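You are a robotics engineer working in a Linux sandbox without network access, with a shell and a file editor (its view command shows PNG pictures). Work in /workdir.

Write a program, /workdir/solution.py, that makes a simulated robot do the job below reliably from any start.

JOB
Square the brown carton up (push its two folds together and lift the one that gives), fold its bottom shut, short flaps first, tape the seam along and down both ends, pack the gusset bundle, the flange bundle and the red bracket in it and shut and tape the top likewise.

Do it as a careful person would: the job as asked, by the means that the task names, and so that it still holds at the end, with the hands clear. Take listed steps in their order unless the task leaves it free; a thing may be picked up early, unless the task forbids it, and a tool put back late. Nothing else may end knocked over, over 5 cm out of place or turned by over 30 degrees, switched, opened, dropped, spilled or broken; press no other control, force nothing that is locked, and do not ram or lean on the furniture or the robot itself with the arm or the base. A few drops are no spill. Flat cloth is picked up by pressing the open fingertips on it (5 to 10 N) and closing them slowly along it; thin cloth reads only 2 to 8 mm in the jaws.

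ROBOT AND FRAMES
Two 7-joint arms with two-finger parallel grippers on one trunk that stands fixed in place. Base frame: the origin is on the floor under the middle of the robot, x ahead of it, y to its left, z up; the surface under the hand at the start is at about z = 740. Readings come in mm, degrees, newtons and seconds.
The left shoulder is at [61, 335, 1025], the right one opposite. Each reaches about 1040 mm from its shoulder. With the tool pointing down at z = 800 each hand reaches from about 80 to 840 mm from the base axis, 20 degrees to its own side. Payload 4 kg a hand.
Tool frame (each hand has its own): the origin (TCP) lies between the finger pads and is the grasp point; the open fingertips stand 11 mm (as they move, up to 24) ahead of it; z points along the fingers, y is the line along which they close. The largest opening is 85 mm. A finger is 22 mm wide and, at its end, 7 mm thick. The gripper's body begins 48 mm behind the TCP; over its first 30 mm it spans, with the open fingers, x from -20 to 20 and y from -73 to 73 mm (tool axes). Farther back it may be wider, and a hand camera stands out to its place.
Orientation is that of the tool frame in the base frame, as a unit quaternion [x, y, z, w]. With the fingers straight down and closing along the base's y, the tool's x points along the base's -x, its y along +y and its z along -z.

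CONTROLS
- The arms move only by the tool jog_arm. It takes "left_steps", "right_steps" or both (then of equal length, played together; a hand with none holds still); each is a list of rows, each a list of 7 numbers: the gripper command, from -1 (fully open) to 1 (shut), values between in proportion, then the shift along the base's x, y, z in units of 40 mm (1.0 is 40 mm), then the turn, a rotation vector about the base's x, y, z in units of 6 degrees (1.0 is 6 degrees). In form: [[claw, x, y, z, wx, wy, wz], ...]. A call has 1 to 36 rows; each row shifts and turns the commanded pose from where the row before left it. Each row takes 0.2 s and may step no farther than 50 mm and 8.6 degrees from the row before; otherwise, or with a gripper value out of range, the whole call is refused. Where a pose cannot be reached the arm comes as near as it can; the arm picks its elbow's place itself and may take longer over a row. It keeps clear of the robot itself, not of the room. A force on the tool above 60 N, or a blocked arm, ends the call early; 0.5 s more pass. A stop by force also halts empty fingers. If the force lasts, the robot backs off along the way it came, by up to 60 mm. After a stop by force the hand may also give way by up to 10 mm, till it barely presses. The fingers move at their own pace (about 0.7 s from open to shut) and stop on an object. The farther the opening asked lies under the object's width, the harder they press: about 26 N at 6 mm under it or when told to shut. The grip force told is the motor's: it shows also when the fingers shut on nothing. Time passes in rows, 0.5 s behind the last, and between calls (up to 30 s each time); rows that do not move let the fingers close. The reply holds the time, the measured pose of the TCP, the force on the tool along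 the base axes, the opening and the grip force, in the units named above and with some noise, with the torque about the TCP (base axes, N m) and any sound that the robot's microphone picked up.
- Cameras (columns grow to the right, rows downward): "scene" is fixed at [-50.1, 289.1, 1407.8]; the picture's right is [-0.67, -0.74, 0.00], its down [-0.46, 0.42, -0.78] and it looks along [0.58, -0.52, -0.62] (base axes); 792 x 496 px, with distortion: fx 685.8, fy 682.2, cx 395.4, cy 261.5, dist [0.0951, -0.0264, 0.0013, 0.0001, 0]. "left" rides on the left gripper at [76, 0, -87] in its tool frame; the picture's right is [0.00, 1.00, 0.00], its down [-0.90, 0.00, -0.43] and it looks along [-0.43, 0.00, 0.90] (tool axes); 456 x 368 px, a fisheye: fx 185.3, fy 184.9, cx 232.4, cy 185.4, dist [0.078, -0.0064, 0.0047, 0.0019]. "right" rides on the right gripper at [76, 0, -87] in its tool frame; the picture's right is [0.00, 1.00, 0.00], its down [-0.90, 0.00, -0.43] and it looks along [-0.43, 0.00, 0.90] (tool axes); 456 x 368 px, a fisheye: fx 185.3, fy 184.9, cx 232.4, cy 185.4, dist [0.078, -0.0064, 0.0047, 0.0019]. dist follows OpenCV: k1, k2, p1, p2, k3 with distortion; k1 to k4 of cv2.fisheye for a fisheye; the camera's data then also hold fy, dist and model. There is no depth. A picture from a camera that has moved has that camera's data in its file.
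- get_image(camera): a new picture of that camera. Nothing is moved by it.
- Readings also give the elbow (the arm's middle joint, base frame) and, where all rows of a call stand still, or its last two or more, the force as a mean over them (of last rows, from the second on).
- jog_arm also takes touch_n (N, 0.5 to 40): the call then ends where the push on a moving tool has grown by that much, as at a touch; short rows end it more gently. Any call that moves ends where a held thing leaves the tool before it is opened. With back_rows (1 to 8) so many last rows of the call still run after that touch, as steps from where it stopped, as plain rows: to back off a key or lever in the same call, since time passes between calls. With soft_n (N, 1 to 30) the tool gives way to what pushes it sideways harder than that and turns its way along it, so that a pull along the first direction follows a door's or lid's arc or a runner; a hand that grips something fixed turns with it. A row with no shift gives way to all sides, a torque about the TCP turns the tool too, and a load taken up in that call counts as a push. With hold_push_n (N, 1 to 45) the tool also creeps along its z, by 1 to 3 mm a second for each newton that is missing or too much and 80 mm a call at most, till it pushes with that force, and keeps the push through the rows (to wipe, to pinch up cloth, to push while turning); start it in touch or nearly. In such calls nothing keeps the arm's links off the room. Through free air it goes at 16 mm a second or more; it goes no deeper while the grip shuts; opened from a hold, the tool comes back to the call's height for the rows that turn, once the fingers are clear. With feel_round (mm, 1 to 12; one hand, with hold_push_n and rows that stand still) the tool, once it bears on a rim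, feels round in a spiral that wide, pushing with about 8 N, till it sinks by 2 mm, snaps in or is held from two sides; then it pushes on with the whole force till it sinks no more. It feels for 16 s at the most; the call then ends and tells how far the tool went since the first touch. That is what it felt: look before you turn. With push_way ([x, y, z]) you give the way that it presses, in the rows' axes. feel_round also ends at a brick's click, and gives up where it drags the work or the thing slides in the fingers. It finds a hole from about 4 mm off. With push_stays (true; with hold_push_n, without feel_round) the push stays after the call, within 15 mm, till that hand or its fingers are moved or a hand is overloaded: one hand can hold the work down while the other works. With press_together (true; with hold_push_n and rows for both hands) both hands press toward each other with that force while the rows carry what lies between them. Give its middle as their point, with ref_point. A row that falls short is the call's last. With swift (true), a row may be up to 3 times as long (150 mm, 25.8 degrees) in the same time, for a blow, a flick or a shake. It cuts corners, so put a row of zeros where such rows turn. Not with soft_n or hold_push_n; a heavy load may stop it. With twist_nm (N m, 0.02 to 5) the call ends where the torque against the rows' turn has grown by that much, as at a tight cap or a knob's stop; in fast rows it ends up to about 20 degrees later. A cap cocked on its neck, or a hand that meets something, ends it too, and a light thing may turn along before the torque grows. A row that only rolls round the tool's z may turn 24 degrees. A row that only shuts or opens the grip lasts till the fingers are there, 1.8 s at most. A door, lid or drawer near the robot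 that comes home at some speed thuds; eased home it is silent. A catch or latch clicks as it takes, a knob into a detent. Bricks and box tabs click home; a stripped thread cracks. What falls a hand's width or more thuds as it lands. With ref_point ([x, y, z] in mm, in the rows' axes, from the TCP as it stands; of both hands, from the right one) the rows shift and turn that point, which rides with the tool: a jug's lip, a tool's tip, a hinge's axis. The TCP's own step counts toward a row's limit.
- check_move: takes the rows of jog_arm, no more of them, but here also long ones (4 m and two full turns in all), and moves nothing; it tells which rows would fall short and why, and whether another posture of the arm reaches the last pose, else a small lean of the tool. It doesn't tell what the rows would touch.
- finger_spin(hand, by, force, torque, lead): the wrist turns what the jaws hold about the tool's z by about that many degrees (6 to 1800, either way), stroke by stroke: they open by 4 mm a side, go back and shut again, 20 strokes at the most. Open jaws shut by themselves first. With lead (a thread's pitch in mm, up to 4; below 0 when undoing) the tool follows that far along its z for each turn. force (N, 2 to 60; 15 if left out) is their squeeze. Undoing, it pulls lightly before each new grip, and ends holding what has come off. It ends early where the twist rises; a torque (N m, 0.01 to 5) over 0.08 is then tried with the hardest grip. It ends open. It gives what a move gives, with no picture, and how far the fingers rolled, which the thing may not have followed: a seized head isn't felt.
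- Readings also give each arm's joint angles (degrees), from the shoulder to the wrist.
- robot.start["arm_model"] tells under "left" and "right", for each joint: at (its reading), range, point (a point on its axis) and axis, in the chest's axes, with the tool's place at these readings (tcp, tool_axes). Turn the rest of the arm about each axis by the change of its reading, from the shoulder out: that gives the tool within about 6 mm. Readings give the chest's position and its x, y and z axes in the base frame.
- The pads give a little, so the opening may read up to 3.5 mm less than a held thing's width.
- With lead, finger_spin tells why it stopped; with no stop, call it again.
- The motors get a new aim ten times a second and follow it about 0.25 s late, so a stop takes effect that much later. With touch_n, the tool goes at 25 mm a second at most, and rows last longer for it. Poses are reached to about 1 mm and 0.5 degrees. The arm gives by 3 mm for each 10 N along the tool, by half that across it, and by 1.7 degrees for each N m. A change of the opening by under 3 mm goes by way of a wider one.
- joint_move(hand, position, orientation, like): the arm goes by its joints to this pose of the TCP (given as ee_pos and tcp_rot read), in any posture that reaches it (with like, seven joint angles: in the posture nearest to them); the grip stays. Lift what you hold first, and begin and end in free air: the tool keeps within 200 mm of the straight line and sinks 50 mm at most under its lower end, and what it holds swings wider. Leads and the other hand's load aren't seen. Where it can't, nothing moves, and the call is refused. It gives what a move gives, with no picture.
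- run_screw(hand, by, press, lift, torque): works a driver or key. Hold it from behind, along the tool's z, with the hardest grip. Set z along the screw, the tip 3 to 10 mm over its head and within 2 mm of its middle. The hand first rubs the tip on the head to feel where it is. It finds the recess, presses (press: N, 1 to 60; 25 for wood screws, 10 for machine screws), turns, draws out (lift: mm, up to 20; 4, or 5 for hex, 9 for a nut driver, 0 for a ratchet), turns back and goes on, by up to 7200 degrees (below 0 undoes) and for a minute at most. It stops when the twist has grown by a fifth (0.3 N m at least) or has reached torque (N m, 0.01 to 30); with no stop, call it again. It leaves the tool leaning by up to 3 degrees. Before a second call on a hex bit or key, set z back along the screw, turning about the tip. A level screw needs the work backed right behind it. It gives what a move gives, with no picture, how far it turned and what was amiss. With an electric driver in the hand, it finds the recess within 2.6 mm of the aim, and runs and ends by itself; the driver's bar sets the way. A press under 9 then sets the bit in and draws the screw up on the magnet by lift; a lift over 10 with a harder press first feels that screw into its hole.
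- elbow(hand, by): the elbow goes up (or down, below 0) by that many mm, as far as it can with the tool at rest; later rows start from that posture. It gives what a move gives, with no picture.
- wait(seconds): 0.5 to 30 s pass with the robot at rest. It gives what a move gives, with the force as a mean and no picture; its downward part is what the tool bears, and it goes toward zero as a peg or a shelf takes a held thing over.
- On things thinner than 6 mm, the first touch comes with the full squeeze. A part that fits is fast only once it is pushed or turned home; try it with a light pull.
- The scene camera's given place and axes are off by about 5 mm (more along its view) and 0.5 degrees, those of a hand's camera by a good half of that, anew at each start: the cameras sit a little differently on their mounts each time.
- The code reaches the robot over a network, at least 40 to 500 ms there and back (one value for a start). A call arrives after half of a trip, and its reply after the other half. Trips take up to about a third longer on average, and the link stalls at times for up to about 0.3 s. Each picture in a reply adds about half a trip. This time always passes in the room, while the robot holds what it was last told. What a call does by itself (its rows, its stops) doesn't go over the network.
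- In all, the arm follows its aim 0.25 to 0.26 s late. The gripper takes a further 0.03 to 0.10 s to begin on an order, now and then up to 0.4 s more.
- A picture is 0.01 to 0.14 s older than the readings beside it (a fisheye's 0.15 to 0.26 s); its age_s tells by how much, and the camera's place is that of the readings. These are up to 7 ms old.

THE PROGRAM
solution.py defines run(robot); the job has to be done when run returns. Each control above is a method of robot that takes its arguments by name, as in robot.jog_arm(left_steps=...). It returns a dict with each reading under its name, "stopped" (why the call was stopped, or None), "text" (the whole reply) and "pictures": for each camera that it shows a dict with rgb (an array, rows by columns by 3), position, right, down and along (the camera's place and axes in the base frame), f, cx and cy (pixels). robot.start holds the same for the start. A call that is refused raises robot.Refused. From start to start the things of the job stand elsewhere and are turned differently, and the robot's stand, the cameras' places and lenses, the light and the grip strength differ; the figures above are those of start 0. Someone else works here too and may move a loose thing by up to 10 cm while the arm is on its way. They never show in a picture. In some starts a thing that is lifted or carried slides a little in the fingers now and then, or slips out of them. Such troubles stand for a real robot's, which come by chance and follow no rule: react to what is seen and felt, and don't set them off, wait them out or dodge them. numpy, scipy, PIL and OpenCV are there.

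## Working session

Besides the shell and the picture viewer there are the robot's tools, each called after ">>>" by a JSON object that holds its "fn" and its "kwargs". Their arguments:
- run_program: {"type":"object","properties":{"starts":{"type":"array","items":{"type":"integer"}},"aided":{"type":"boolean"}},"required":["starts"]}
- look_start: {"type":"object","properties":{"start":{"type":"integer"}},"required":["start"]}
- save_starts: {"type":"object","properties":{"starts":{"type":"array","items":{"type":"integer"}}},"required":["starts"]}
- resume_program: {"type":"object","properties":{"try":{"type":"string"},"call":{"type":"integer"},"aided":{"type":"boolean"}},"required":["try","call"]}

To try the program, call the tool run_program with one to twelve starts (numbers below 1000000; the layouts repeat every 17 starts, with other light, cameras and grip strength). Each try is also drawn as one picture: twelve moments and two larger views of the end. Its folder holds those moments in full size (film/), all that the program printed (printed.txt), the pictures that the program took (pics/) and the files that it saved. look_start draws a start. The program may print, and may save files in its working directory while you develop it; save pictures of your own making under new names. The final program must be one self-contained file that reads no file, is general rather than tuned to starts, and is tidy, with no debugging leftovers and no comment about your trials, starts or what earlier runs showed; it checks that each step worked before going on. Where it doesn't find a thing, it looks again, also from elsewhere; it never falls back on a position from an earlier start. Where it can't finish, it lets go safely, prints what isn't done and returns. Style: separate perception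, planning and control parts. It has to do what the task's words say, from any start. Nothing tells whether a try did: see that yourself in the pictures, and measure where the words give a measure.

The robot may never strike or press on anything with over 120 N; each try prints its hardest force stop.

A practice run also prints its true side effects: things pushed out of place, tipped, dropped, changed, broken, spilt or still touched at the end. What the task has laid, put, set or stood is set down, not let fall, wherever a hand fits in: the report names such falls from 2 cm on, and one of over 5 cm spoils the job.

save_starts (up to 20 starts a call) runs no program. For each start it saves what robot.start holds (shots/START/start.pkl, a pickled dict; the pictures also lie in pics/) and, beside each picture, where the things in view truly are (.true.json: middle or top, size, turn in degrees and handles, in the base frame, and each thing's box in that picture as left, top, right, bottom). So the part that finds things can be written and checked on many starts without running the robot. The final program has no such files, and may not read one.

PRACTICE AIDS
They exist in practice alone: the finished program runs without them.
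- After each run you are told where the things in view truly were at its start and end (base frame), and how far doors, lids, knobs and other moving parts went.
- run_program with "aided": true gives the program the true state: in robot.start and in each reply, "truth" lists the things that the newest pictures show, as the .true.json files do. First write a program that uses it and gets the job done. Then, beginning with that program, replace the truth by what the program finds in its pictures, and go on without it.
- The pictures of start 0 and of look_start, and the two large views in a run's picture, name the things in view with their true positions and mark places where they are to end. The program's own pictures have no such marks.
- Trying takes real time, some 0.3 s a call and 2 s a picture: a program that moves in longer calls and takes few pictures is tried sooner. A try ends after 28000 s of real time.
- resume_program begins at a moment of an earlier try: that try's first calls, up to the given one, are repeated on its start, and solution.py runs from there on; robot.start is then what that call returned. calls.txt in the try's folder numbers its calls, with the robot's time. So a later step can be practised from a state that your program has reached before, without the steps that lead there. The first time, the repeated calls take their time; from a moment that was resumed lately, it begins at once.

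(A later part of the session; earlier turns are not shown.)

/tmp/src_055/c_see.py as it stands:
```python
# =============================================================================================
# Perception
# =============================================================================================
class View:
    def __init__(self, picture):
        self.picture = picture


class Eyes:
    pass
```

```bash
cd /workdir; cat src/c_see.py
```

```text
# =============================================================================================
# Perception: pictures
# =============================================================================================
BINS = 8                # directions in which edges are looked for
TAPE_CONTRAST = 0.035   # the least by which tape is redder than card, even in a glare

# tray, bench: the shares of these in what surrounds a patch of colour.
Blob = namedtuple("Blob", "place area tray bench")


def edge_filters(angle):
    """A pair of filters that answer to steps and to thin lines with their normal at `angle`."""
    v, u = np.mgrid[-5:6, -5:6]
    n, t = (u * cos(angle) + v * sin(angle)) / 1.15, (v * cos(angle) - u * sin(angle)) / 2.2
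    bell = np.exp(-(n * n + t * t) / 2)
    step, line = n * bell, (n * n - (n * n * bell).sum() / bell.sum()) * bell
    return 2 * step / np.abs(step).sum(), 1.7 * line / np.abs(line).sum()


class View:
    """A picture of a hand's fisheye camera: where points fall in it, its colours and its edges."""

    def __init__(self, picture, hand, mount_error=np.zeros(3)):
        self.position = picture["position"] + hand.R @ mount_error
        self.axes = np.array([picture[axis] for axis in ("right", "down", "along")], float)
        self.focal = np.array([picture["f"], picture["fy"]])
        self.centre = np.array([picture["cx"], picture["cy"]])
        self.dist, self.hand = np.array(picture["dist"], float), hand
        r, g, b = np.log(np.asarray(picture["rgb"], np.float32) + 12).transpose(2, 0, 1)
        self.tint = np.dstack([r - g, g - b, g])
        self.lit = ndimage.binary_erosion(ndimage.binary_fill_holes(np.exp(g) > 22), iterations=4)
        self.free = self.lit & ~self.behind_fingers()

    def pixels(self, points):
        x, y, z = np.moveaxis((points - self.position).astype(np.float32)
                              @ self.axes.T.astype(np.float32), -1, 0)
        aside = np.hypot(x, y) + 1e-6
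        angle = np.minimum(np.arctan2(aside, z), 1.5)
        scale = angle * np.polyval([*self.dist[::-1], 1], angle * angle) / aside
        return np.stack([x * scale, y * scale], -1) * self.focal + self.centre

    def behind_fingers(self):
        reach = 24 - 13 * (self.hand.gap / FULL_GAP) ** 2
        tips = [[FINGER_HALF, side * (self.hand.gap / 2 + 9), reach] for side in (-1, 1)]
        (left, row), (right, _) = self.pixels(self.hand.p + tips @ self.hand.R.T)
        v, u = np.indices(self.lit.shape)
        return v > row - 10 + 0.9 * np.maximum(0, np.maximum(left - 8 - u, u - right - 8))

    @cached_property
    def between_fingers(self):
        tips = [[-FINGER_HALF, side * (self.hand.gap / 2 - 4), 11] for side in (-1, 1)]
        (left, row), (right, _) = self.pixels(self.hand.p + tips @ self.hand.R.T)
        v, u = np.indices(self.lit.shape)
        return (left < u) & (u < right) & (v < row + 35)

    @cached_property
    def edges(self):
        """How strong an edge of each direction is at each pixel."""
        tint = self.tint * np.float32([2.5, 2.5, 1])
        energy = np.array([np.sqrt(sum(np.square(cv2.filter2D(tint, -1, kernel)).sum(2)
                                       for kernel in edge_filters(180 * i / BINS)))
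                           for i in range(BINS)])
        return np.maximum(energy - np.roll(energy, BINS // 2, 0), 0)

    @cached_property
    def near_edges(self):
        """How sure it is that an edge of each direction lies within a few pixels."""
        disc = cv2.getStructuringElement(cv2.MORPH_ELLIPSE, (5, 5))
        return np.array([cv2.GaussianBlur(cv2.dilate(sureness(edges) * self.free, disc), (0, 0), 1)
                         for edges in self.edges])

    @cached_property
    def hue(self):
        """How much redder than green, and greener than blue, each pixel is than the bench."""
        a, b, light = cv2.GaussianBlur(self.tint, (0, 0), 0.8).transpose(2, 0, 1)
        wood = self.free & (a > 0.02) & (b > 0.12) & (a + b < 0.75) & (light > np.log(100))
        return a - np.median(a[wood]), b - np.median(b[wood])

    def coloured(self, colour):
        a, b = self.hue
        return self.free & {
            "red": (a > 0.22) & (a - b > 0.36),
            "grey": (b < -0.13) & (b - a < 0.05) & (a < 0.04) & (self.tint[..., 2] > np.log(58)),
            "green": (a < -0.2) & (b - a > 0.08),
            "wood": (np.abs(a) < 0.2) & (b > -0.1)}[colour]

    def blobs(self, colour, height, step=2.0):
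        """The patches of a colour, taken to lie on a level plane."""
        offsets = np.arange(-440, 440, step)
        plane = np.stack(np.broadcast_arrays(self.position[0] + offsets,
                                             self.position[1] + offsets[:, None], height), -1)
        pixels = self.pixels(plane)
        patches = cv2.morphologyEx(self.at(self.coloured(colour), pixels).astype(np.uint8),
                                   cv2.MORPH_OPEN, np.ones((2, 2)))
        grounds = [self.at(self.coloured(ground), pixels) for ground in ("green", "wood")]
        for outline in cv2.findContours(patches, cv2.RETR_LIST, cv2.CHAIN_APPROX_NONE)[0]:
            area = -cv2.contourArea(outline, True) * step ** 2
            if 300 < area < 12000:
                middle, (length, width), yaw = cv2.minAreaRect(outline)
                around = np.zeros_like(patches)
                cv2.ellipse(around, (middle, (length + 16, width + 16), yaw), 1, 4)
                tray, bench = (ground[around > 0].mean() for ground in grounds)
                yield Blob(Place(plane[0, 0] + [middle[0] * step, middle[1] * step, 0],
                                 yaw + 90 * (width > length)), area, tray, bench)

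    def at(self, image, pixels, *layer):
        """The image's values at the nearest pixels; beyond its border, zero."""
        u, v = np.moveaxis(np.rint(pixels).astype(int), -1, 0)
        rows, columns = self.lit.shape
        inside = (u >= 0) & (u < columns) & (v >= 0) & (v < rows)
        return image[(*layer, v * inside, u * inside)] * inside

    def lines(self, points, steps):
        """For short edges in space: pixels, unit normals, bins of direction, lengths in pixels."""
        pixels = self.pixels(points)
        du, dv = np.moveaxis(self.pixels(points + steps / 4) - pixels, -1, 0) * 4
        length = np.hypot(du, dv) + 1e-6
        bins = np.rint(np.arctan2(du, -dv) * BINS / np.pi).astype(int) % BINS
        return pixels, np.stack([-dv, du], -1) / length[..., None], bins, length

    def sees(self, sketch):
        """Which of a sketch's edge points are hidden neither by the fingers nor by its boards."""
        seen = self.at(self.free, self.pixels(sketch.points))
        rays = sketch.points - self.position
        margin = 1 - 7 / np.linalg.norm(rays, axis=1)
        for corner, a, b in sketch.boards:
            inverse = np.linalg.inv(np.column_stack([a, b, np.cross(a, b)]))
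            start, way = inverse @ (self.position - corner), rays @ inverse.T
            k = -start[2] / (way[:, 2] + 1e-12)
            hit = start[:2] + k[:, None] * way[:, :2]
            seen &= ~((k > 0) & (k < margin) & (np.abs(hit - 0.5) < 0.495).all(1))
        return seen


def sureness(strength):
    return strength ** 2 / (strength ** 2 + 0.03 ** 2)


# =============================================================================================
# Perception: sketches of the things, and how they are fitted to pictures
# =============================================================================================
# points, steps: middles and spans of short pieces of edge; boards: (corner, side, side) each.
Sketch = namedtuple("Sketch", "points steps boards", defaults=[()])


def sketch_of(lines, spacing, weights=None, boards=()):
    """A sketch of lines, each given by its corners."""
    points, steps = [], []
    for line, weight in zip(lines, weights or [1] * len(lines)):
        for a, b in zip(line, line[1:]):
            count = max(1, int(np.linalg.norm(b - a) / spacing + 0.87))
            points.append(a + np.outer(np.arange(count) + 0.5, b - a) / count)
            steps.append(np.tile(weight * (b - a) / count, (count, 1)))
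    return Sketch(np.vstack(points), np.vstack(steps), boards)


def posed(sketch, p, R):
    return Sketch(p + sketch.points @ R.T, sketch.steps @ R.T)


def polygon(z, *corners):
    return np.array([(x, y, z) for x, y in corners + corners[:1]], float)


def circle(z, x, y, radius):
    angles = np.linspace(0, 360, int(radius / 2) + 9)[1:]
    return polygon(z, *zip(x + radius * cos(angles), y + radius * sin(angles)))


def roll_rim(z, first, last, radius=ROLL_RADIUS):
    angles = np.linspace(first, last, int((last - first) / 10) + 1)
    return polygon(z, *(ROLL_MIDDLE + radius * np.transpose([cos(angles), sin(angles)])))[:-1]


def edge_on_sketch(up):
    """The gun on its edge, with this sign of its y upward."""
    handle = polygon(HANDLE_Y + 10.8 * up, (-38, -9.5), (-154, -9.5), (-154, 9.5), (-38, 9.5))
    roller = polygon(ROLLER[1], (129.5, -25), (153.5, -25), (153.5, 25), (129.5, 25))
    plate = PLATE[1:4] if up > 0 else PLATE[4:]
    return sketch_of([handle[:4, [0, 2, 1]], roller[:4, [0, 2, 1]], plate,
                      *[roll_rim(z, 90 * up - 70, 90 * up + 70) for z in (-24, 24)]], 6)


PLATE = polygon(-28, (-38, -28.5), (-38, 25), (69, 24), (154, -46), (147, -54))
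GUN_SKETCH = sketch_of([roll_rim(24, 0, 360, 37.2), roll_rim(24, 0, 360), circle(26, 142.4, -50, 12),
                        polygon(9.5, (-154, -28.3), (-21, -28.3), (-21, -6.7), (-154, -6.7))], 6)
FALLEN_GUN_SKETCHES = [(lie, posed(sketch, lie.p, lie.R)) for lie, sketch in (
    (FACE_DOWN,
     sketch_of([PLATE, polygon(-9.5, (-38, -28.3), (-154, -28.3), (-154, -6.7), (-38, -6.7))[:4],
                roll_rim(-24, 15, 140, 37.2), roll_rim(-24, 10, 155)], 6)),
    (ON_ITS_ROLL, edge_on_sketch(-1)), (ON_ITS_ROLLER, edge_on_sketch(1)))]

# Each good as it may lie on its broad side; the gusset bundle looks different when upside down.
GOOD_SKETCHES = {
    "gusset bundle": [
        sketch_of([polygon(18, (-40, -25), (40, -25), (40, -13), (-12, 25), (-40, 25)) * mirror,
                   circle(18, 2.5, -6.5, 6) * mirror, polygon(18, (-24, -25), (-24, 25))[:2]], 4)
        for mirror in ([1, 1, 1], [1, -1, 1])],
    "flange bundle": [
        sketch_of([polygon(24, *[(side * x, side * y) for side in (1, -1) for x, y in (
            (10, -22), (37, -9), (42, -4), (42, 4), (37, 9), (10, 22), (0, 24))]),
                   circle(24, 0, 0, 16), circle(24, 32.5, 0, 4.5), circle(24, -32.5, 0, 4.5)], 4)],
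    "red bracket": [
        sketch_of([np.array([(-40, y, 6), (-14, y, 36), (14, y, 36), (40, y, 6)]) for y in (-23, 23)]
                  + [np.array([(x, -24, 4), (x, 24, 4)]) for x in (-40, 40)]
                  + [circle(4, x, 0, 4.3) for x in (-24, 24)], 4)]}


def fingers_sketch(hand):
    """The inner faces of the wide open finger pads, and the light strips along their sides."""
    face = [(-9.1, 42.6, -25.2), (-9.1, 42.6, 10.1), (10.4, 42.6, 10.1)]
    strip = [(10.4, y, z) for y, z in ((45, 10.1), (50.6, 10.1), (50.6, -25.2), (45, -25.2))]
    return sketch_of([hand.p + (np.array(line) * [1, side, 1]) @ hand.R.T
                      for line in (face, strip + strip[:1]) for side in (-1, 1)], 2)


def carton_sketch(place, shape):
    """The outlines of the outer faces of all walls and flaps; a crease counts as it is bent."""
    lying = shape.stance == LYING
    sideways, upward = (Z, -place.across) if lying else (place.across, Z)
    long, short = LENGTH * place.along, WIDTH * (place.along * cos(shape.shear)
                                                 + sideways * sin(shape.shear))
    first = place.at(-LENGTH / 2, 0, BOARD) if lying else place.origin - (long + short) / 2
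    corners = first + np.array([0 * long, long, long + short, short, 0 * long])
    lines, weights, boards = [], [], []
    for i, (a, b) in enumerate(zip(corners, corners[1:])):
        run = unit(b - a)
        out = np.cross(run, upward)
        hinge, angle = (SHORT_HINGE, shape.short) if i % 2 else (LONG_HINGE, shape.long)
        ends = [corner + BOARD * out for corner in (a, b)]
        boards.append((a + BOARD / 2 * out - hinge * upward, b - a, 2 * hinge * upward))
        for side, fold, shut in ((upward, angle, shape.shut),
                                 (-upward, 0, shape.stance == UPRIGHT)):
            fold = 90 if shut else fold
            root = a + BOARD / 2 * out + hinge * side + SLOT / 2 * run
            width, height = b - a - SLOT * run, FLAP * (side * cos(fold) - out * sin(fold))
            boards.append((root, width, height))
            face = root + BOARD / 2 * (out * cos(fold) + side * sin(fold))
            edges = [[end, end + hinge * side] for end in ends]
            if not shut or i % 2 == 0:
                edges += [[face, face + height], [face + width, face + width + height]]
            if not shut:
                edges.append([face + height, face + height + width])
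            lines += [[end + hinge * side for end in ends], *edges]
            weights += [np.interp(fold, [10, 40], [0.2, 1])] + [1] * len(edges)
    return sketch_of(lines, 7, weights, boards)


def match(views, sketch):
    """How surely the sketch's visible edges lie on edges of the pictures, from 0 to 1."""
    support = total = 0.0
    for view in views:
        seen = view.sees(sketch)
        pixels, normals, bins, lengths = view.lines(sketch.points[seen], sketch.steps[seen])
        strength = [view.at(view.edges, pixels + k * normals, bins) for k in (-1, 0, 1)]
        support += lengths @ sureness(np.max(strength, 0))
        total += lengths.sum()
    return support / max(total, 60)


def scan(views, sketch, place, reach, turn, step):
    """The best few places for a sketch, within `reach` and `turn` of where it is drawn."""
    offsets = np.arange(-(reach // step), reach // step + 1) * step
    shifts = np.array([(x, y, 0) for x in offsets for y in offsets], np.float32)
    size = np.linalg.norm((sketch.points - place.origin)[:, :2], axis=1).max()
    turns = np.linspace(-turn, turn, 2 * int(np.radians(turn) * size / step / 1.5 + 1) + 1)
    scores = np.zeros((len(turns), len(shifts)))
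    for view in views:
        seen = np.flatnonzero(view.sees(sketch) | (not sketch.boards))
        seen = seen[::len(seen) // 110 + 1]
        weights = view.lines(sketch.points[seen], sketch.steps[seen])[3]
        for score, angle in zip(scores, turns):
            R = rot(Z, angle).T
            points = (sketch.points[seen] - place.origin) @ R + place.origin + shifts[:, None]
            pixels, _, bins, _ = view.lines(points, sketch.steps[seen] @ R)
            score += view.at(view.near_edges, pixels, bins) @ weights / max(weights.sum(), 1)
    peaks = scores.reshape(len(turns), len(offsets), -1)
    peaks = (peaks * (peaks == ndimage.maximum_filter(peaks, 3))).ravel()
    return [Place(place.origin + shifts[best % len(shifts)], place.yaw + turns[best // len(shifts)])
            for best in np.argsort(-peaks)[:4]]


def refine(views, draw, values, spreads):
    """The values, each known to its spread, for which draw(values) lies on the pictures' edges."""
    first = values = np.array(values, float)
    for reach in (7, 5, 4, 3, 2, 2):
        sketch = draw(values)
        nudged = [draw(values + 0.1 * nudge).points for nudge in np.eye(len(values))]
        rows, misses = [np.diag(1 / np.array(spreads))], [(first - values) / spreads]
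        for view in views:
            seen = view.sees(sketch)
            pixels, normals, bins, lengths = view.lines(sketch.points[seen], sketch.steps[seen])
            miss, sure = nearest_edges(view, pixels, normals, bins, reach)
            weights = np.sqrt(sure * lengths / 10 / (1 + (2 * miss / reach) ** 2))
            slopes = [10 * ((view.pixels(points[seen]) - pixels) * normals).sum(1)
                      for points in nudged]
            rows.append(np.transpose(slopes) * weights[:, None])
            misses.append(miss * weights)
        values = values + np.linalg.lstsq(np.vstack(rows), np.hstack(misses), rcond=None)[0]
    return values


def nearest_edges(view, pixels, normals, bins, reach):
    """How far along its normal each pixel's nearest clear edge lies, and how sure that is."""
    offsets = np.arange(-reach - 0.5, reach + 0.6, 0.5)
    u, v = np.moveaxis(pixels[:, None] + offsets[:, None] * normals[:, None], -1, 0)
    strength = ndimage.map_coordinates(view.edges, [bins[:, None] + 0 * u, v, u], order=1)
    middle, offsets = strength[:, 1:-1], offsets[1:-1]
    sure = sureness(middle) * ((middle >= strength[:, :-2]) & (middle >= strength[:, 2:]))
    best = np.argmax(sure * middle ** 0.25 * np.exp(-(offsets / reach) ** 2), 1)
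    return offsets[best], sure[np.arange(len(best)), best]


def mount_error(picture, hand):
    """How far a hand's camera sits from its given place, told by where it sees the fingers."""
    view = View(picture, hand)
    view.free = view.lit

    def draw(error):
        return fingers_sketch(shifted(hand, -hand.R @ error))

    errors = [refine([view], draw, guess, [10] * 3) for guess in product((-5, 0, 5), repeat=3)]
    error = max(errors, key=lambda error: match([view], draw(error)))
    return error if match([view], draw(error)) > 0.8 else np.zeros(3)


def fit_lying(view, sketch, seed, reach, turn=180):
    """(match, Place) of a rigid thing that lies within `reach` and `turn` of a Place."""
    def place(values):
        return Place(np.array([*values[:2], seed.origin[2]]), values[2])

    def draw(values):
        return posed(sketch, place(values).origin, place(values).R)

    starts = scan([view], posed(sketch, seed.origin, seed.R), seed, reach, turn, reach / 6)
    fits = [refine([view], draw, [*start.origin[:2], start.yaw], [20] * 3) for start in starts]
    return best_of((match([view], draw(values)), place(values)) for values in fits)


def best_of(fits):
    return max(fits, key=lambda fit: fit[0], default=(0, None))


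def sure_of(fits, least):
    score, found = best_of(fits)
    return found if score > least else None


# =============================================================================================
# Perception: finding the things
# =============================================================================================
def fit_carton(views, guess, shape, turn):
    """(match, (Place, Shape)) of the carton, in about this shape and near the guess."""
    def read(values):
        return (Place(np.array([*values[:2], shape.stance]), values[2]),
                Shape(shape.stance, *values[3:], shape.shut))

    place = at_height(guess, shape.stance)
    spreads = [20, 20, 10, 3 if shape.shear > 8 else 0.01, *[0.1 if shape.stance == LYING else 8] * 2]
    fits = [read(refine(views, lambda values: carton_sketch(*read(values)),
                        [*start.origin[:2], start.yaw, *shape[1:4]], spreads))
            for start in [place, *scan(views, carton_sketch(place, shape), place, 126, turn, 7)]]
    return best_of((match(views, carton_sketch(*found)), found) for found in fits)


def find_carton(views, guess, shapes, turn=30):
    """The carton's place and shape, if it is seen in about one of these shapes."""
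    fits = []
    for shape in shapes:
        score, found = fit_carton(views, guess, shape, turn)
        # From above, the open carton's rim has the outline of the shut one; tape tells them apart.
        doubtful = shape.shut and shape.stance != LYING and len(shapes) > 1
        if not doubtful or tape_contrasts(views, found[0]).max() > 0.1:
            fits.append((score, found))
            if score > 0.81:
                break
    return sure_of(fits, 0.75)


def find_gun(view):
    """The tape gun as it lies face up on the bench, found from its red hub."""
    hubs = [blob.place.origin for blob in view.blobs("red", BENCH + 53) if blob.area > 2800]
    return sure_of([fit_lying(view, GUN_SKETCH, Place(hub - 24 * Z, 0), 45) for hub in hubs], 0.85)


def find_fallen_gun(view):
    """The place and the lie of a tape gun that is not face up, found from its red handle."""
    seeds = [blob.place.turned(turn).moved(90) for blob in view.blobs("red", BENCH + GUN_HEIGHT)
             if blob.area > 1200 and blob.tray < 0.5 for turn in (0, 180)]
    fits = [(fit_lying(view, sketch, seed, 36, 30), lie)
            for seed, (lie, sketch) in product(seeds, FALLEN_GUN_SKETCHES)]
    return sure_of([(score, (place, lie)) for (score, place), lie in fits], 0.87)


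def find_hold(view):
    """How the hand that took the picture holds the gun."""
    def draw(values):
        hold = gun_hold(*values)
        R = view.hand.R @ hold.R.T
        return posed(GUN_SKETCH, view.hand.p - R @ hold.p, R)

    fits = [refine([view], draw, [slant, along, 3], [10] * 3)
            for slant in range(12, 60, 5) for along in (-76, -66, -56, -46)]
    return sure_of([(match([view], draw(values)), gun_hold(*values)) for values in fits], 0.8)


def find_good(good, view, carton, dropped_at=None):
    """Where a good lies outside the carton. One that was dropped may not lie on its broad side."""
    others = [other for other in GOODS if other.colour == good.colour and other != good]
    fits, toppled = [], []
    for blob in view.blobs(good.colour, TRAY_TOP + 18):
        if blob.area < 900 or blob.tray + blob.bench < 0.6 or within(carton, blob.place.origin):
            continue
        seed = at_height(blob.place, TRAY_TOP if blob.tray > blob.bench else BENCH)
        own, *rivals = [best_of(fit_lying(view, sketch, seed, 24)
                                for sketch in GOOD_SKETCHES[each.name]) for each in [good, *others]]
        rival = best_of(rivals)[0]
        if own[0] > rival:
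            fits.append(own)
        if dropped_at is not None and rival < 0.88 and blob.area < 5500:
            nearness = 1 - np.linalg.norm(seed.origin - dropped_at) / 200
            toppled.append((nearness, seed.moved(-good.grip_along)))
    return sure_of(fits, 0.87) or sure_of(toppled, 0)


def within(carton, point):
    return bool(np.all(np.abs(carton.local(point)[:2]) < [HALF_LENGTH, HALF_WIDTH]))


def area_packed(colour, view, carton):
    """How much of a colour is seen inside the open carton."""
    return sum(blob.area for blob in view.blobs(colour, carton.origin[2] + FLOOR + 18)
               if within(carton, blob.place.origin))


def tape_contrasts(views, carton):
    """How much the seam's line differs in hue from the card beside it, at points along it."""
    stations = ([((along, 0, TOP), Z) for along in np.linspace(-100, 100, 11)]
                + [((end * HALF_LENGTH, 0, TOP - down), end * carton.along)
                   for end in (-1, 1) for down in (12, 24, 36)])
    across = np.outer([-10, -7, 7, 10, -50, -42, 42, 50], carton.across)
    contrasts = np.zeros(len(stations))
    for view, (i, (point, normal)) in product(views, enumerate(stations)):
        pixels = view.pixels(carton.at(*point) + across)
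        facing = unit(view.position - carton.at(*point)) @ normal
        if facing > 0.25 and view.at(view.free | view.between_fingers, pixels).all():
            a, b = (np.diff(view.at(hue, pixels).reshape(2, -1).mean(1))[0] for hue in view.hue)
            contrasts[i] = max(contrasts[i], -a + abs(b) / 3)
    return contrasts
```

```bash
cd /workdir; cat t.py src/z_dev.py build.sh; cat show.sh; tail -40 runs/062_start90/log.txt
```

```text
START = int(os.getcwd().split('start')[-1]) if 'start' in os.getcwd() else 0
def gun_truth(job, label):
    g = job.arms.robot.T.get('red tape gun'); log('   @@', label, g and {k: g[k] for k in ('centre', 'yaw', 'tilt', 'handles') if k in g})
def drop_on(job, path, k):
    arms = job.arms
    rows = arms.rows({'right': path}, 150, 30, 3)[0]['right']; i = int(k * (len(rows) - 3))
    rows = rows[:i] + [[0.1] + r[1:] for r in rows[i:i + 3]]
    for f in range(0, len(rows), 36): arms.note(arms.robot.jog_arm(right_steps=rows[f:f + 36]))
    arms.take_aim_from_readings('right'); arms.grip('right', 0); arms.emptied_over['right'] = np.array([*arms.pose('right').p[:2], BENCH])
def gun_drops(job, plan):
    arms = job.arms
    for phase, k in plan:
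        if arms.robot.n > 330: return
        def act():
            job.slide_to(TAPING_SPOT); place = job.take_gun()
            H = lambda rolls: [hand_for_roll(job.carton, r, job.hold) for r in rolls]
            low = way_to_carton(place, job.carton, job.hold)
            if phase == 'to': drop_on(job, low + H(TO_SEAM), k)
            else:
                arms.play({'right': low + H(FROM_SEAM[::-1])}, speed=150, turn=30)
                drop_on(job, H(FROM_SEAM[1:]) + low[::-1], k)
            job.withdraw(); job.put_gun_down(); return True
        log(f'=== drop {phase} {k} from call {arms.robot.n}')
        job.attempt(Step('drop', 0, 0), act); arms.robot.T.pop('red tape gun', None)
        arms.rise(*HANDS); job.attempt(Step('look', 0, 0), lambda: (job.look_for_gun(), arms.robot.get_image(camera='right'))); gun_truth(job, f'landed {phase} {k}')
        globals()['ATTEMPTS'] = 2
        if not job.perform(Step('put back', job.return_gun, job.gun_is_back)): gun_truth(job, 'stuck'); return
        job.look_for_carton(job.shape)
GUN = {85: [('to', .3), ('back', .4), ('to', .5), ('back', .1), ('to', .75), ('to', .4)], 87: [('back', .3), ('to', .42), ('back', .55), ('to', .65), ('back', .15), ('to', .9)],
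       88: [('to', .45), ('back', .48), ('to', .2), ('back', .2), ('to', .58), ('to', 1)], 89: [('back', .35), ('to', .55), ('back', .62), ('to', .35), ('to', .8), ('back', .05)],
       90: [('to', .38), ('back', .25), ('to', .6), ('back', .7), ('to', .7), ('to', .85)], 93: [('back', .45), ('to', .48), ('back', .12), ('to', .95), ('to', .52), ('back', 0)]}
def run(robot):
    if START in GUN:
        old = _Job.steps
        def steps(self): return old(self)[:4] + [Step('drops', lambda: gun_drops(self, GUN[START]), lambda: True)]
        _Job.steps = steps
    drive(robot)


# ======================================= DEV ==================================================
import pickle, os, glob, sys, traceback, time
np.set_printoptions(precision=1, suppress=True, linewidth=200)
_LOG = open('log.txt', 'a')
def log(*a): _LOG.write(" ".join(map(str, a)) + "\n"); _LOG.flush()
_print = print
def print(*a): _print(*a); log('PRINT', *a)
def _pack(v):
    if isinstance(v, tuple): return ('T', type(v).__name__, tuple(v))
    if isinstance(v, dict): return ('D', [(_pack(k), _pack(x)) for k, x in v.items()])
    return ('V', v)
def _unpack(v):
    return globals()[v[1]](*v[2]) if v[0] == 'T' else {_unpack(k): _unpack(x) for k, x in v[1]} if v[0] == 'D' else v[1]
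class Spy:
    def __init__(s, robot, n=0):
        s.r = robot; s.Refused = robot.Refused; s.start = dict(robot.start); s.n = n; s.T = {}; s.job = None; s.fresh = {}; s.tag = ''
        s.truth(s.start); os.makedirs('st', exist_ok=True); os.makedirs('ds', exist_ok=True)
    def truth(s, r):
        if r.get('truth'): s.fresh = {t['name'].replace('brown carton ', ''): t for t in r['truth']}; s.T.update(s.fresh)
    def save(s):
        j = s.job
        if j: pickle.dump((_pack({k: v for k, v in vars(j.arms).items() if k in ('aim', 'mount_error', 'emptied_over')}), _pack({k: v for k, v in vars(j).items() if k not in ("arms", "steps")})), open(f'st/{s.n}.pkl', 'wb'))
    def __getattr__(s, name):
        def call(**kw):
            s.save()
            try: r = getattr(s.r, name)(**kw)
            except s.Refused as e: log('REFUSED', name, e); raise
            s.n += 1; s.truth(r)
            names = []; f = sys._getframe(1)
            while f:
                if (hasattr(_Job, f.f_code.co_name) and f.f_code.co_name not in ('attempt', 'perform')) or f.f_code.co_name == 'press': names.append(f.f_code.co_name)
                f = f.f_back
            s.tag = '<'.join(names[:2])
            if name == 'get_image':
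                h = kw['camera']; pic = dict(r['pictures'][h]); rgb = pic.pop('rgb'); cv2.imwrite(f'ds/{s.n}.png', np.ascontiguousarray(rgb[..., ::-1])); j = s.job
                pickle.dump(dict(pic=pic, camera=h, tag='<'.join(names), truth=s.fresh, hand=tuple(j.arms.pose(h)), error=j.arms.mount_error[h],
                                 carton=tuple(j.carton), shape=j.shape and tuple(j.shape)), open(f'ds/{s.n}.pkl', 'wb'))
                return r
            hs = [h for h in HANDS if h + '_steps' in kw or kw.get('hand') == h] or HANDS
            msg = f"[{s.n}] {s.tag}{'' if name=='jog_arm' else ' '+name} {r['t']:.0f}s"
            for h in hs: msg += f" | {h[0]} {np.array(r[h+'_ee_pos']).round().astype(int)} F{np.array(r[h+'_force'])} g{r[h+'_opening']:.0f}/{r[h+'_gripper_force']:.0f} q{np.array(r[h+'_joint angles']).round().astype(int)}"
            head = ' / '.join(l for l in r['text'].split('\n') if l and not l.startswith(('t: ', 'left_', 'right_', 'chest', 'truth', 'left joints', 'right joints', 'stops so far')))[:130]
            log(' '.join(msg.split()).replace('[ ', '['), ('!! ' + head) if head else '')
            return r
        return call
def true_carton(T, guess):
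    P = lambda k, f='centre': np.array(T[k][f], float)
    shear = next((v for v in (T.get('left wall', {}).get('now'), T.get('right wall', {}).get('now'), 180 - T['back wall']['now'] if 'back wall' in T else None) if v is not None), None)
    if 'brown carton' not in T: return None
    b = T['brown carton']; yaw = nearest_turn(b['yaw'], guess.yaw, 180)
    if b['tilt'] < 45: return Place(np.array([*b['centre'][:2], BENCH]), yaw), Shape(LYING, 2.0 if shear is None else shear)
    z = b['centre'][2]; end = 'bottom' if z > 830 else 'top'
    sh = 90.0 if shear is None else shear
    if end == 'top': sh = 180 - sh
    o = P('brown carton') + (heading(yaw + 90) * 77 + heading(yaw) * 75 * cos(sh)) * (1 if end == 'bottom' else -1)
    if 'left wall' in T and 'right wall' in T: o = (P('left wall') + P('right wall')) / 2
    ang = lambda ks: (lambda v: float(np.mean(v)) if v else None)([T[f'{k} {end} flap']['now'] for k in ks if f'{k} {end} flap' in T])
    s, l = ang(('left', 'right')), ang(('front', 'back')); st = INVERTED if end == 'bottom' else UPRIGHT
    return Place(np.array([*o[:2], st]), yaw), Shape(st, sh, 90.0 if s is None else s, 0.0 if l is None else l, bool(l and l > 80))
def true_hold(g, hand):
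    o = hand.R.T @ (np.array(g['centre']) - hand.p); h = hand.R.T @ (np.array(g['handles'][0]) - hand.p); d = o - h
    b = np.degrees(np.arctan2(d[2], d[0])); p = -gun_hold(b, 0, 0).R @ o
    return b, p
def _pl(p): return p and f'{p.origin.round().astype(int)} {p.yaw:.1f}'
def watch(spy):
    G = globals(); old = {k: G[k] for k in ('sure_of', 'find_carton', 'find_gun', 'find_fallen_gun', 'find_hold', 'find_good', 'area_packed', 'tape_contrasts')}; S = []
    def sure_of(fits, least): S.append([round(float(f[0]), 2) for f in sorted(fits, key=lambda f: -f[0])[:2]]); return old['sure_of'](fits, least)
    def err(p, q): return f' ERR {q.local(p.origin).round().astype(int)} {nearest_turn(p.yaw - q.yaw, 0, 180):.1f}' if p else f' TRUE {_pl(q)}'
    def thing(name): g = spy.fresh.get(name); return g and Place(np.array(g['centre'], float), g['yaw'])
    def find_carton(views, guess, shapes, *a):
        S.clear(); r = old['find_carton'](views, guess, shapes, *a); t = true_carton(spy.fresh, r[0] if r else guess)
        log(f'   @{spy.n} carton', S, r and _pl(r[0]), r and np.round(r[1][1:]).astype(int), (err(r and r[0], t[0]) + f' {np.round(t[1][1:4]).astype(int)}') if t else ''); return r
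    def find_gun(view):
        S.clear(); r = old['find_gun'](view); t = thing('red tape gun'); log(f'   @{spy.n} gun', S, _pl(r), err(r, t) + f" tilt {spy.fresh['red tape gun']['tilt']}" if t else ''); return r
    def find_fallen_gun(view):
        S.clear(); r = old['find_fallen_gun'](view); t = thing('red tape gun')
        log(f'   @{spy.n} fallen', S, r and (_pl(r[0]), [k for k in ('FACE_DOWN', 'ON_ITS_ROLL', 'ON_ITS_ROLLER') if G[k] is r[1]]), err(r and r[0], t) + f" tilt {spy.fresh['red tape gun']['tilt']}" if t else ''); return r
    def find_hold(view):
        S.clear(); r = old['find_hold'](view); g = spy.fresh.get('red tape gun')
        log(f'   @{spy.n} hold', S, r and (round(float(slant_of(r)), 1), r.p), ('TRUE %.1f %s' % true_hold(g, view.hand)) if g else ''); return r
    def find_good(good, *a):
        S.clear(); r = old['find_good'](good, *a); t = thing(good.name); log(f'   @{spy.n} {good.name}', S, _pl(r), err(r, t) + f" tilt {spy.fresh[good.name]['tilt']}" if t else ''); return r
    def area_packed(*a): r = old['area_packed'](*a); log(f'   @{spy.n} area', a[0], round(r)); return r
    def tape_contrasts(*a):
        r = old['tape_contrasts'](*a)
        if sys._getframe(1).f_code.co_name == 'is_taped': log(f'   @{spy.n} tape', (r * 100).round().astype(int))
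        return r
    G.update({k: v for k, v in locals().items() if k in old})
_Job = Job
def drive(robot, src=None, n=0, first=0, last=99):
    """Run steps first..last, optionally resuming from call n of run src."""
    spy = Spy(robot, n)
    if src:
        S = pickle.load(open('/workdir/shots/0/start.pkl', 'rb')); spy.start.setdefault('arm_model', S['arm_model']); spy.start['pictures'] = S['pictures']
        globals()['mount_error'] = lambda *a: np.zeros(3)
    job = _Job(spy); spy.job = job; watch(spy); log('mount', job.arms.mount_error)
    if src:
        a, j = pickle.load(open(glob.glob(f'/workdir/runs/{src}/st/{n}.pkl')[0], 'rb'))
        vars(job.arms).update(_unpack(a)); vars(job).update(_unpack(j))
    steps = job.steps()
    def wrap(i, step):
        def go():
            log(f'=== step {i} {step.name} from call {spy.n}'); step.act()
        return step._replace(act=go)
    job.steps = lambda: [wrap(i, s) for i, s in enumerate(steps) if first <= i <= last]
    class J(_Job):
        def __new__(cls, robot): return job
    globals()['Job'] = J
    try: _run(spy)
    except Exception: log(traceback.format_exc()); raise
    finally: spy.save(); globals()['Job'] = _Job
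_run = run
#!/bin/bash
# build.sh [test file]: final program without an argument, else with the dev tail and the test
cd /workdir
cat src/[a-y]_*.py > solution.py
if [ -n "$1" ]; then cat src/z_dev.py "$1" >> solution.py; fi
python3 -m py_compile solution.py
show () 
{ 
    sed -E 's/ q\[[^]]*\]//g; s/<lay_tape//; s/; the commanded.*//' runs/$1/log.txt | awk -v a=$2 -v b=$3 'match($0,/^\[([0-9]+)\]/){n=substr($0,2,RLENGTH-2)+0} n>=a && n<=b' | cut -c1-${4:-140}
}
[85] 290s | r [433 -519 978] F[0.3 0.3 0. ] g38/0 q[-80 77 -89 71 20 98 -31] 
[86] 292s | r [433 -519 978] F[0.2 0.2 -0.9] g0/26 q[-80 77 -89 71 20 98 -31] 
[87] withdraw 296s | r [424 -526 1146] F[0. 0. -0.4] g0/25 q[-76 64 -94 55 10 114 -39] 
[88] put_gun_down 298s | r [424 -526 1146] F[-0.8 0.1 -0.8] g45/0 q[-76 64 -94 55 10 114 -39] 
[89] search<look_for_gun joint_move 302s | r [393 -499 1075] F[0. -0.5 0.5] g45/0 q[-73 17 -61 90 15 82 -15] 
[90] search<look_for_gun 304s | l [400 144 1076] F[1.3 0.2 0. ] g55/0 q[24 11 -6 89 1 80 -30] | r [393 -499 1075] F[1. -0.8 0.4] g85/0 q[-73 17 -61 90 15 82 -15] 
   @91 gun [[0.96]] [ 396 -506  769] -24.0  ERR [-2  1  0] 0.0 tilt 0
   @@ landed to 0.38 {'centre': [398.0, -508.0, 769.0], 'yaw': -24.0, 'tilt': 0, 'handles': [[305.0, -486.0, 769.0]]}
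[93] search<look_for_gun 306s | l [400 144 1075] F[-0.5 -1. -1. ] g55/0 q[24 11 -6 89 1 80 -30] | r [356 -488 1075] F[-0.5 0.7 0. ] g85/0 q[-82 10 -62 96 8 79 -8] 
   @94 gun [[0.98]] [ 396 -506  769] -23.9  ERR [-2  1  0] 0.1 tilt 0
[95] search<look_for_gun 309s | l [400 144 1076] F[0. 0.7 -0.4] g55/0 q[24 11 -6 89 1 80 -30] | r [355 -487 1075] F[-0.3 -0.4 0.7] g85/0 q[-82 9 -62 96 8 79 -8] 
   @96 gun [[0.99]] [ 396 -506  769] -23.9  ERR [-2  1  0] 0.1 tilt 0
[97] take_gun<return_gun joint_move 314s | r [310 -488 1075] F[0.6 -0.1 0.5] g85/0 q[-117 40 -132 117 43 79 -46] 
[98] take_gun<return_gun 315s | r [311 -488 1074] F[0.1 0.7 -0.5] g45/0 q[-117 41 -132 116 43 79 -46] 
[99] take_gun<return_gun 318s | r [312 -487 879] F[-0.3 0.3 -0.2] g45/0 q[-100 40 -94 144 76 45 -73] 
   @100 gun [[1.0]] [ 397 -507  769] -24.0  ERR [-1  1  0] -0.0 tilt 0
[101] take_gun<return_gun 320s | r [328 -496 832] F[-0.1 -0.1 0.4] g45/0 q[-88 53 -86 145 92 55 -86] 
[102] take_gun<return_gun 322s | r [328 -496 832] F[0. -0.3 0.7] g45/0 q[-88 53 -86 145 92 55 -86] !! right hand out of reach, approached as far as the arm can: row 1 (row 1: joint 4 at its end (1 is at the shoulder); short by 21.0 
PRINT Trying to put back: something is in the way of the fingers.
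[103] 324s | r [330 -498 1074] F[-0.1 0.1 0. ] g45/0 q[-112 41 -127 114 46 79 -46] 
[104] search<look_for_gun 326s | l [400 144 1075] F[0. -0.1 0.3] g55/0 q[24 11 -6 89 1 80 -30] | r [356 -485 1075] F[0.1 -0.2 -0.1] g85/0 q[-88 35 -102 96 35 92 -42] 
   @105 gun [[0.99]] [ 396 -507  769] -23.9  ERR [-2  1  0] 0.1 tilt 0
PRINT Not yet done: put back.
[106] search<look_for_gun 328s | l [400 144 1075] F[0.3 0.8 -0.9] g55/0 q[24 11 -6 89 1 80 -30] | r [356 -485 1075] F[0.3 0.4 0.2] g85/0 q[-88 35 -102 96 35 92 -42] 
   @107 gun [[0.99]] [ 396 -507  769] -23.9  ERR [-2  1  0] 0.1 tilt 0
[108] search<look_for_gun 331s | l [400 144 1075] F[0.5 0.5 0.3] g55/0 q[24 11 -6 89 1 80 -30] | r [356 -486 1074] F[-0.3 -0.4 0.2] g85/0 q[-88 36 -102 96 35 92 -42] 
   @109 gun [[0.98]] [ 396 -506  769] -24.0  ERR [-2  1  0] 0.0 tilt 0
[110] take_gun<return_gun 333s | r [311 -487 1075] F[-0.4 0.1 -0.6] g45/0 q[-117 41 -132 117 44 79 -47] 
[111] take_gun<return_gun 336s | r [310 -487 876] F[-0.4 -0.3 0.6] g45/0 q[-99 40 -94 145 78 45 -75] 
   @112 gun [[1.0]] [ 397 -507  769] -24.0  ERR [-2  0  0] 0.0 tilt 0
[113] take_gun<return_gun 338s | r [323 -493 847] F[-0.6 0.3 -0.3] g45/0 q[-91 46 -86 145 88 48 -83] !! right hand out of reach, approached as far as the arm can: row 2 (row 2: joint 4 at its end (1 is at the shoulder); short by 17.0 
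[114] take_gun<return_gun 340s | r [328 -497 830] F[1. 0.4 -0.8] g45/0 q[-88 54 -86 145 93 55 -87] 
[115] take_gun<return_gun 341s | r [328 -497 830] F[-0.3 0.3 0.1] g45/0 q[-88 54 -86 145 93 55 -87] !! right hand out of reach, approached as far as the arm can: row 1 (row 1: joint 4 at its end (1 is at the shoulder); short by 21.0 
PRINT Trying to put back: something is in the way of the fingers.
[116] 343s | r [330 -497 1072] F[-0.8 -0.4 0.8] g45/0 q[-112 41 -127 115 46 79 -47] 
[117] search<look_for_gun 345s | l [400 144 1075] F[0.2 0. -0.8] g55/0 q[24 11 -6 89 1 80 -30] | r [358 -485 1075] F[0.4 0.2 0.1] g85/0 q[-88 36 -102 96 35 92 -42] 
   @118 gun [[0.98]] [ 396 -506  769] -23.9  ERR [-2  1  0] 0.1 tilt 0
PRINT Not yet done: put back.
   @@ stuck {'centre': [398.0, -508.0, 769.0], 'yaw': -24.0, 'tilt': 0, 'handles': [[305.0, -486.0, 769.0]]}
PRINT The carton is packed, shut and taped.
```

```bash
cd /workdir; grep -E "===|@@|PRINT|fallen" runs/062_start{85,88,93}/log.txt | grep -v "=== step" | sed 's/runs.062_//; s/.log.txt//' | cut -c1-170
```

```text
start85:=== drop to 0.3 from call 59
start85:   @@ landed to 0.3 {'centre': [382.0, -556.0, 769.0], 'yaw': 12.0, 'tilt': 0, 'handles': [[294.0, -593.0, 769.0]]}
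start85:=== drop back 0.4 from call 119
start85:   @@ landed back 0.4 {'centre': [405.0, -536.0, 769.0], 'yaw': 18.0, 'tilt': 0, 'handles': [[321.0, -581.0, 769.0]]}
start85:=== drop to 0.5 from call 165
start85:   @@ landed to 0.5 {'centre': [586.0, -663.0, 769.0], 'yaw': 16.0, 'tilt': 0, 'handles': [[501.0, -706.0, 769.0]]}
start85:=== drop back 0.1 from call 219
start85:   @@ landed back 0.1 {'centre': [576.0, -675.0, 769.0], 'yaw': 15.0, 'tilt': 0, 'handles': [[490.0, -716.0, 769.0]]}
start85:=== drop to 0.75 from call 275
start85:   @292 fallen [[0.96, 0.71]] ('[ 672 -132  769] 256.0', ['ON_ITS_ROLL']) 
start85:   @@ landed to 0.75 None
start85:   @295 fallen [[0.89, 0.84]] ('[ 674 -129  769] 254.0', ['ON_ITS_ROLL'])  ERR [  2   8 -22] -2.0 tilt 90
start85:PRINT Trying to put back: the right hand cannot get to where it is needed.
start85:PRINT Not yet done: put back.
start85:PRINT Trying to put back: the right hand cannot get to where it is needed.
start85:PRINT Not yet done: put back.
start85:   @@ stuck {'centre': [597.0, -106.0, 769.0], 'yaw': -126.0, 'tilt': 0, 'handles': [[638.0, -20.0, 769.0]]}
start85:PRINT The carton is packed, shut and taped.
start88:=== drop to 0.45 from call 59
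start88:   @@ landed to 0.45 {'centre': [498.0, -518.0, 769.0], 'yaw': -5.0, 'tilt': 0, 'handles': [[403.0, -527.0, 769.0]]}
start88:=== drop back 0.48 from call 130
start88:   @@ landed back 0.48 {'centre': [456.0, -518.0, 769.0], 'yaw': -4.0, 'tilt': 0, 'handles': [[361.0, -528.0, 769.0]]}
start88:=== drop to 0.2 from call 162
start88:   @@ landed to 0.2 {'centre': [372.0, -522.0, 769.0], 'yaw': 16.0, 'tilt': 0, 'handles': [[287.0, -564.0, 769.0]]}
start88:=== drop back 0.2 from call 206
start88:   @@ landed back 0.2 {'centre': [492.0, -525.0, 769.0], 'yaw': -5.0, 'tilt': 0, 'handles': [[398.0, -534.0, 769.0]]}
start88:=== drop to 0.58 from call 265
start88:   @@ landed to 0.58 {'centre': [482.0, -524.0, 769.0], 'yaw': -5.0, 'tilt': 0, 'handles': [[387.0, -534.0, 769.0]]}
start88:=== drop to 1 from call 320
start88:   @340 fallen [[0.98, 0.85]] ('[581 -38 769] 245.7', ['ON_ITS_ROLL'])  ERR [  3   2 -23] 0.7 tilt 90
start88:   @@ landed to 1 {'centre': [581.0, -34.0, 792.0], 'yaw': -115.0, 'tilt': 90, 'handles': [[621.0, 51.0, 780.0]]}
start88:   @343 fallen [[0.89, 0.81]] ('[584 -38 769] 244.4', ['ON_ITS_ROLL'])  ERR [  3   4 -23] -0.6 tilt 90
start88:PRINT Trying to put back: the right hand cannot get to where it is needed.
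start88:PRINT Not yet done: put back.
start88:PRINT Trying to put back: the right hand cannot get to where it is needed.
start88:PRINT Not yet done: put back.
start88:   @@ stuck {'centre': [514.0, 9.0, 776.0], 'yaw': -156.0, 'tilt': 9, 'handles': [[593.0, 62.0, 785.0]]}
start88:PRINT The carton is packed, shut and taped.
start93:=== drop back 0.45 from call 59
start93:   @@ landed back 0.45 {'centre': [392.0, -524.0, 769.0], 'yaw': 15.0, 'tilt': 0, 'handles': [[306.0, -566.0, 769.0]]}
start93:=== drop to 0.48 from call 119
start93:   @@ landed to 0.48 {'centre': [527.0, -609.0, 769.0], 'yaw': 8.0, 'tilt': 0, 'handles': [[437.0, -640.0, 769.0]]}
start93:=== drop back 0.12 from call 173
start93:   @@ landed back 0.12 {'centre': [522.0, -611.0, 769.0], 'yaw': 8.0, 'tilt': 0, 'handles': [[432.0, -641.0, 769.0]]}
start93:=== drop to 0.95 from call 228
start93:   @247 fallen [[]] None  TRUE [755  12 789] -137.0 tilt 90
start93:   @249 fallen [[0.52, 0.48]] None  TRUE [755  12 789] -137.0 tilt 90
start93:   @251 fallen [[]] None 
start93:   @253 fallen [[0.98, 0.83]] ('[756   9 769] 223.4', ['ON_ITS_ROLL'])  ERR [  2   3 -20] 0.4 tilt 90
start93:   @@ landed to 0.95 {'centre': [755.0, 12.0, 789.0], 'yaw': -137.0, 'tilt': 90, 'handles': [[823.0, 76.0, 772.0]]}
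start93:   @256 fallen [[0.99, 0.81]] ('[756  10 769] 224.7', ['ON_ITS_ROLL'])  ERR [  0   2 -20] 1.7 tilt 90
start93:PRINT Trying to put back: the right hand cannot get to where it is needed.
start93:   @265 fallen [[0.98, 0.83]] ('[757   9 769] 223.5', ['ON_ITS_ROLL'])  ERR [  0   3 -20] 0.5 tilt 90
start93:PRINT Not yet done: put back.
start93:   @267 fallen [[0.98, 0.82]] ('[757   9 769] 223.7', ['ON_ITS_ROLL'])  ERR [  1   3 -20] 0.7 tilt 90
start93:PRINT Trying to put back: the right hand cannot get to where it is needed.
start93:   @275 fallen [[0.99, 0.82]] ('[756  10 769] 225.0', ['ON_ITS_ROLL'])  ERR [  1   2 -20] 2.0 tilt 90
start93:PRINT Not yet done: put back.
start93:   @@ stuck {'centre': [755.0, 12.0, 789.0], 'yaw': -137.0, 'tilt': 90, 'handles': [[823.0, 76.0, 772.0]]}
start93:PRINT The carton is packed, shut and taped.
```

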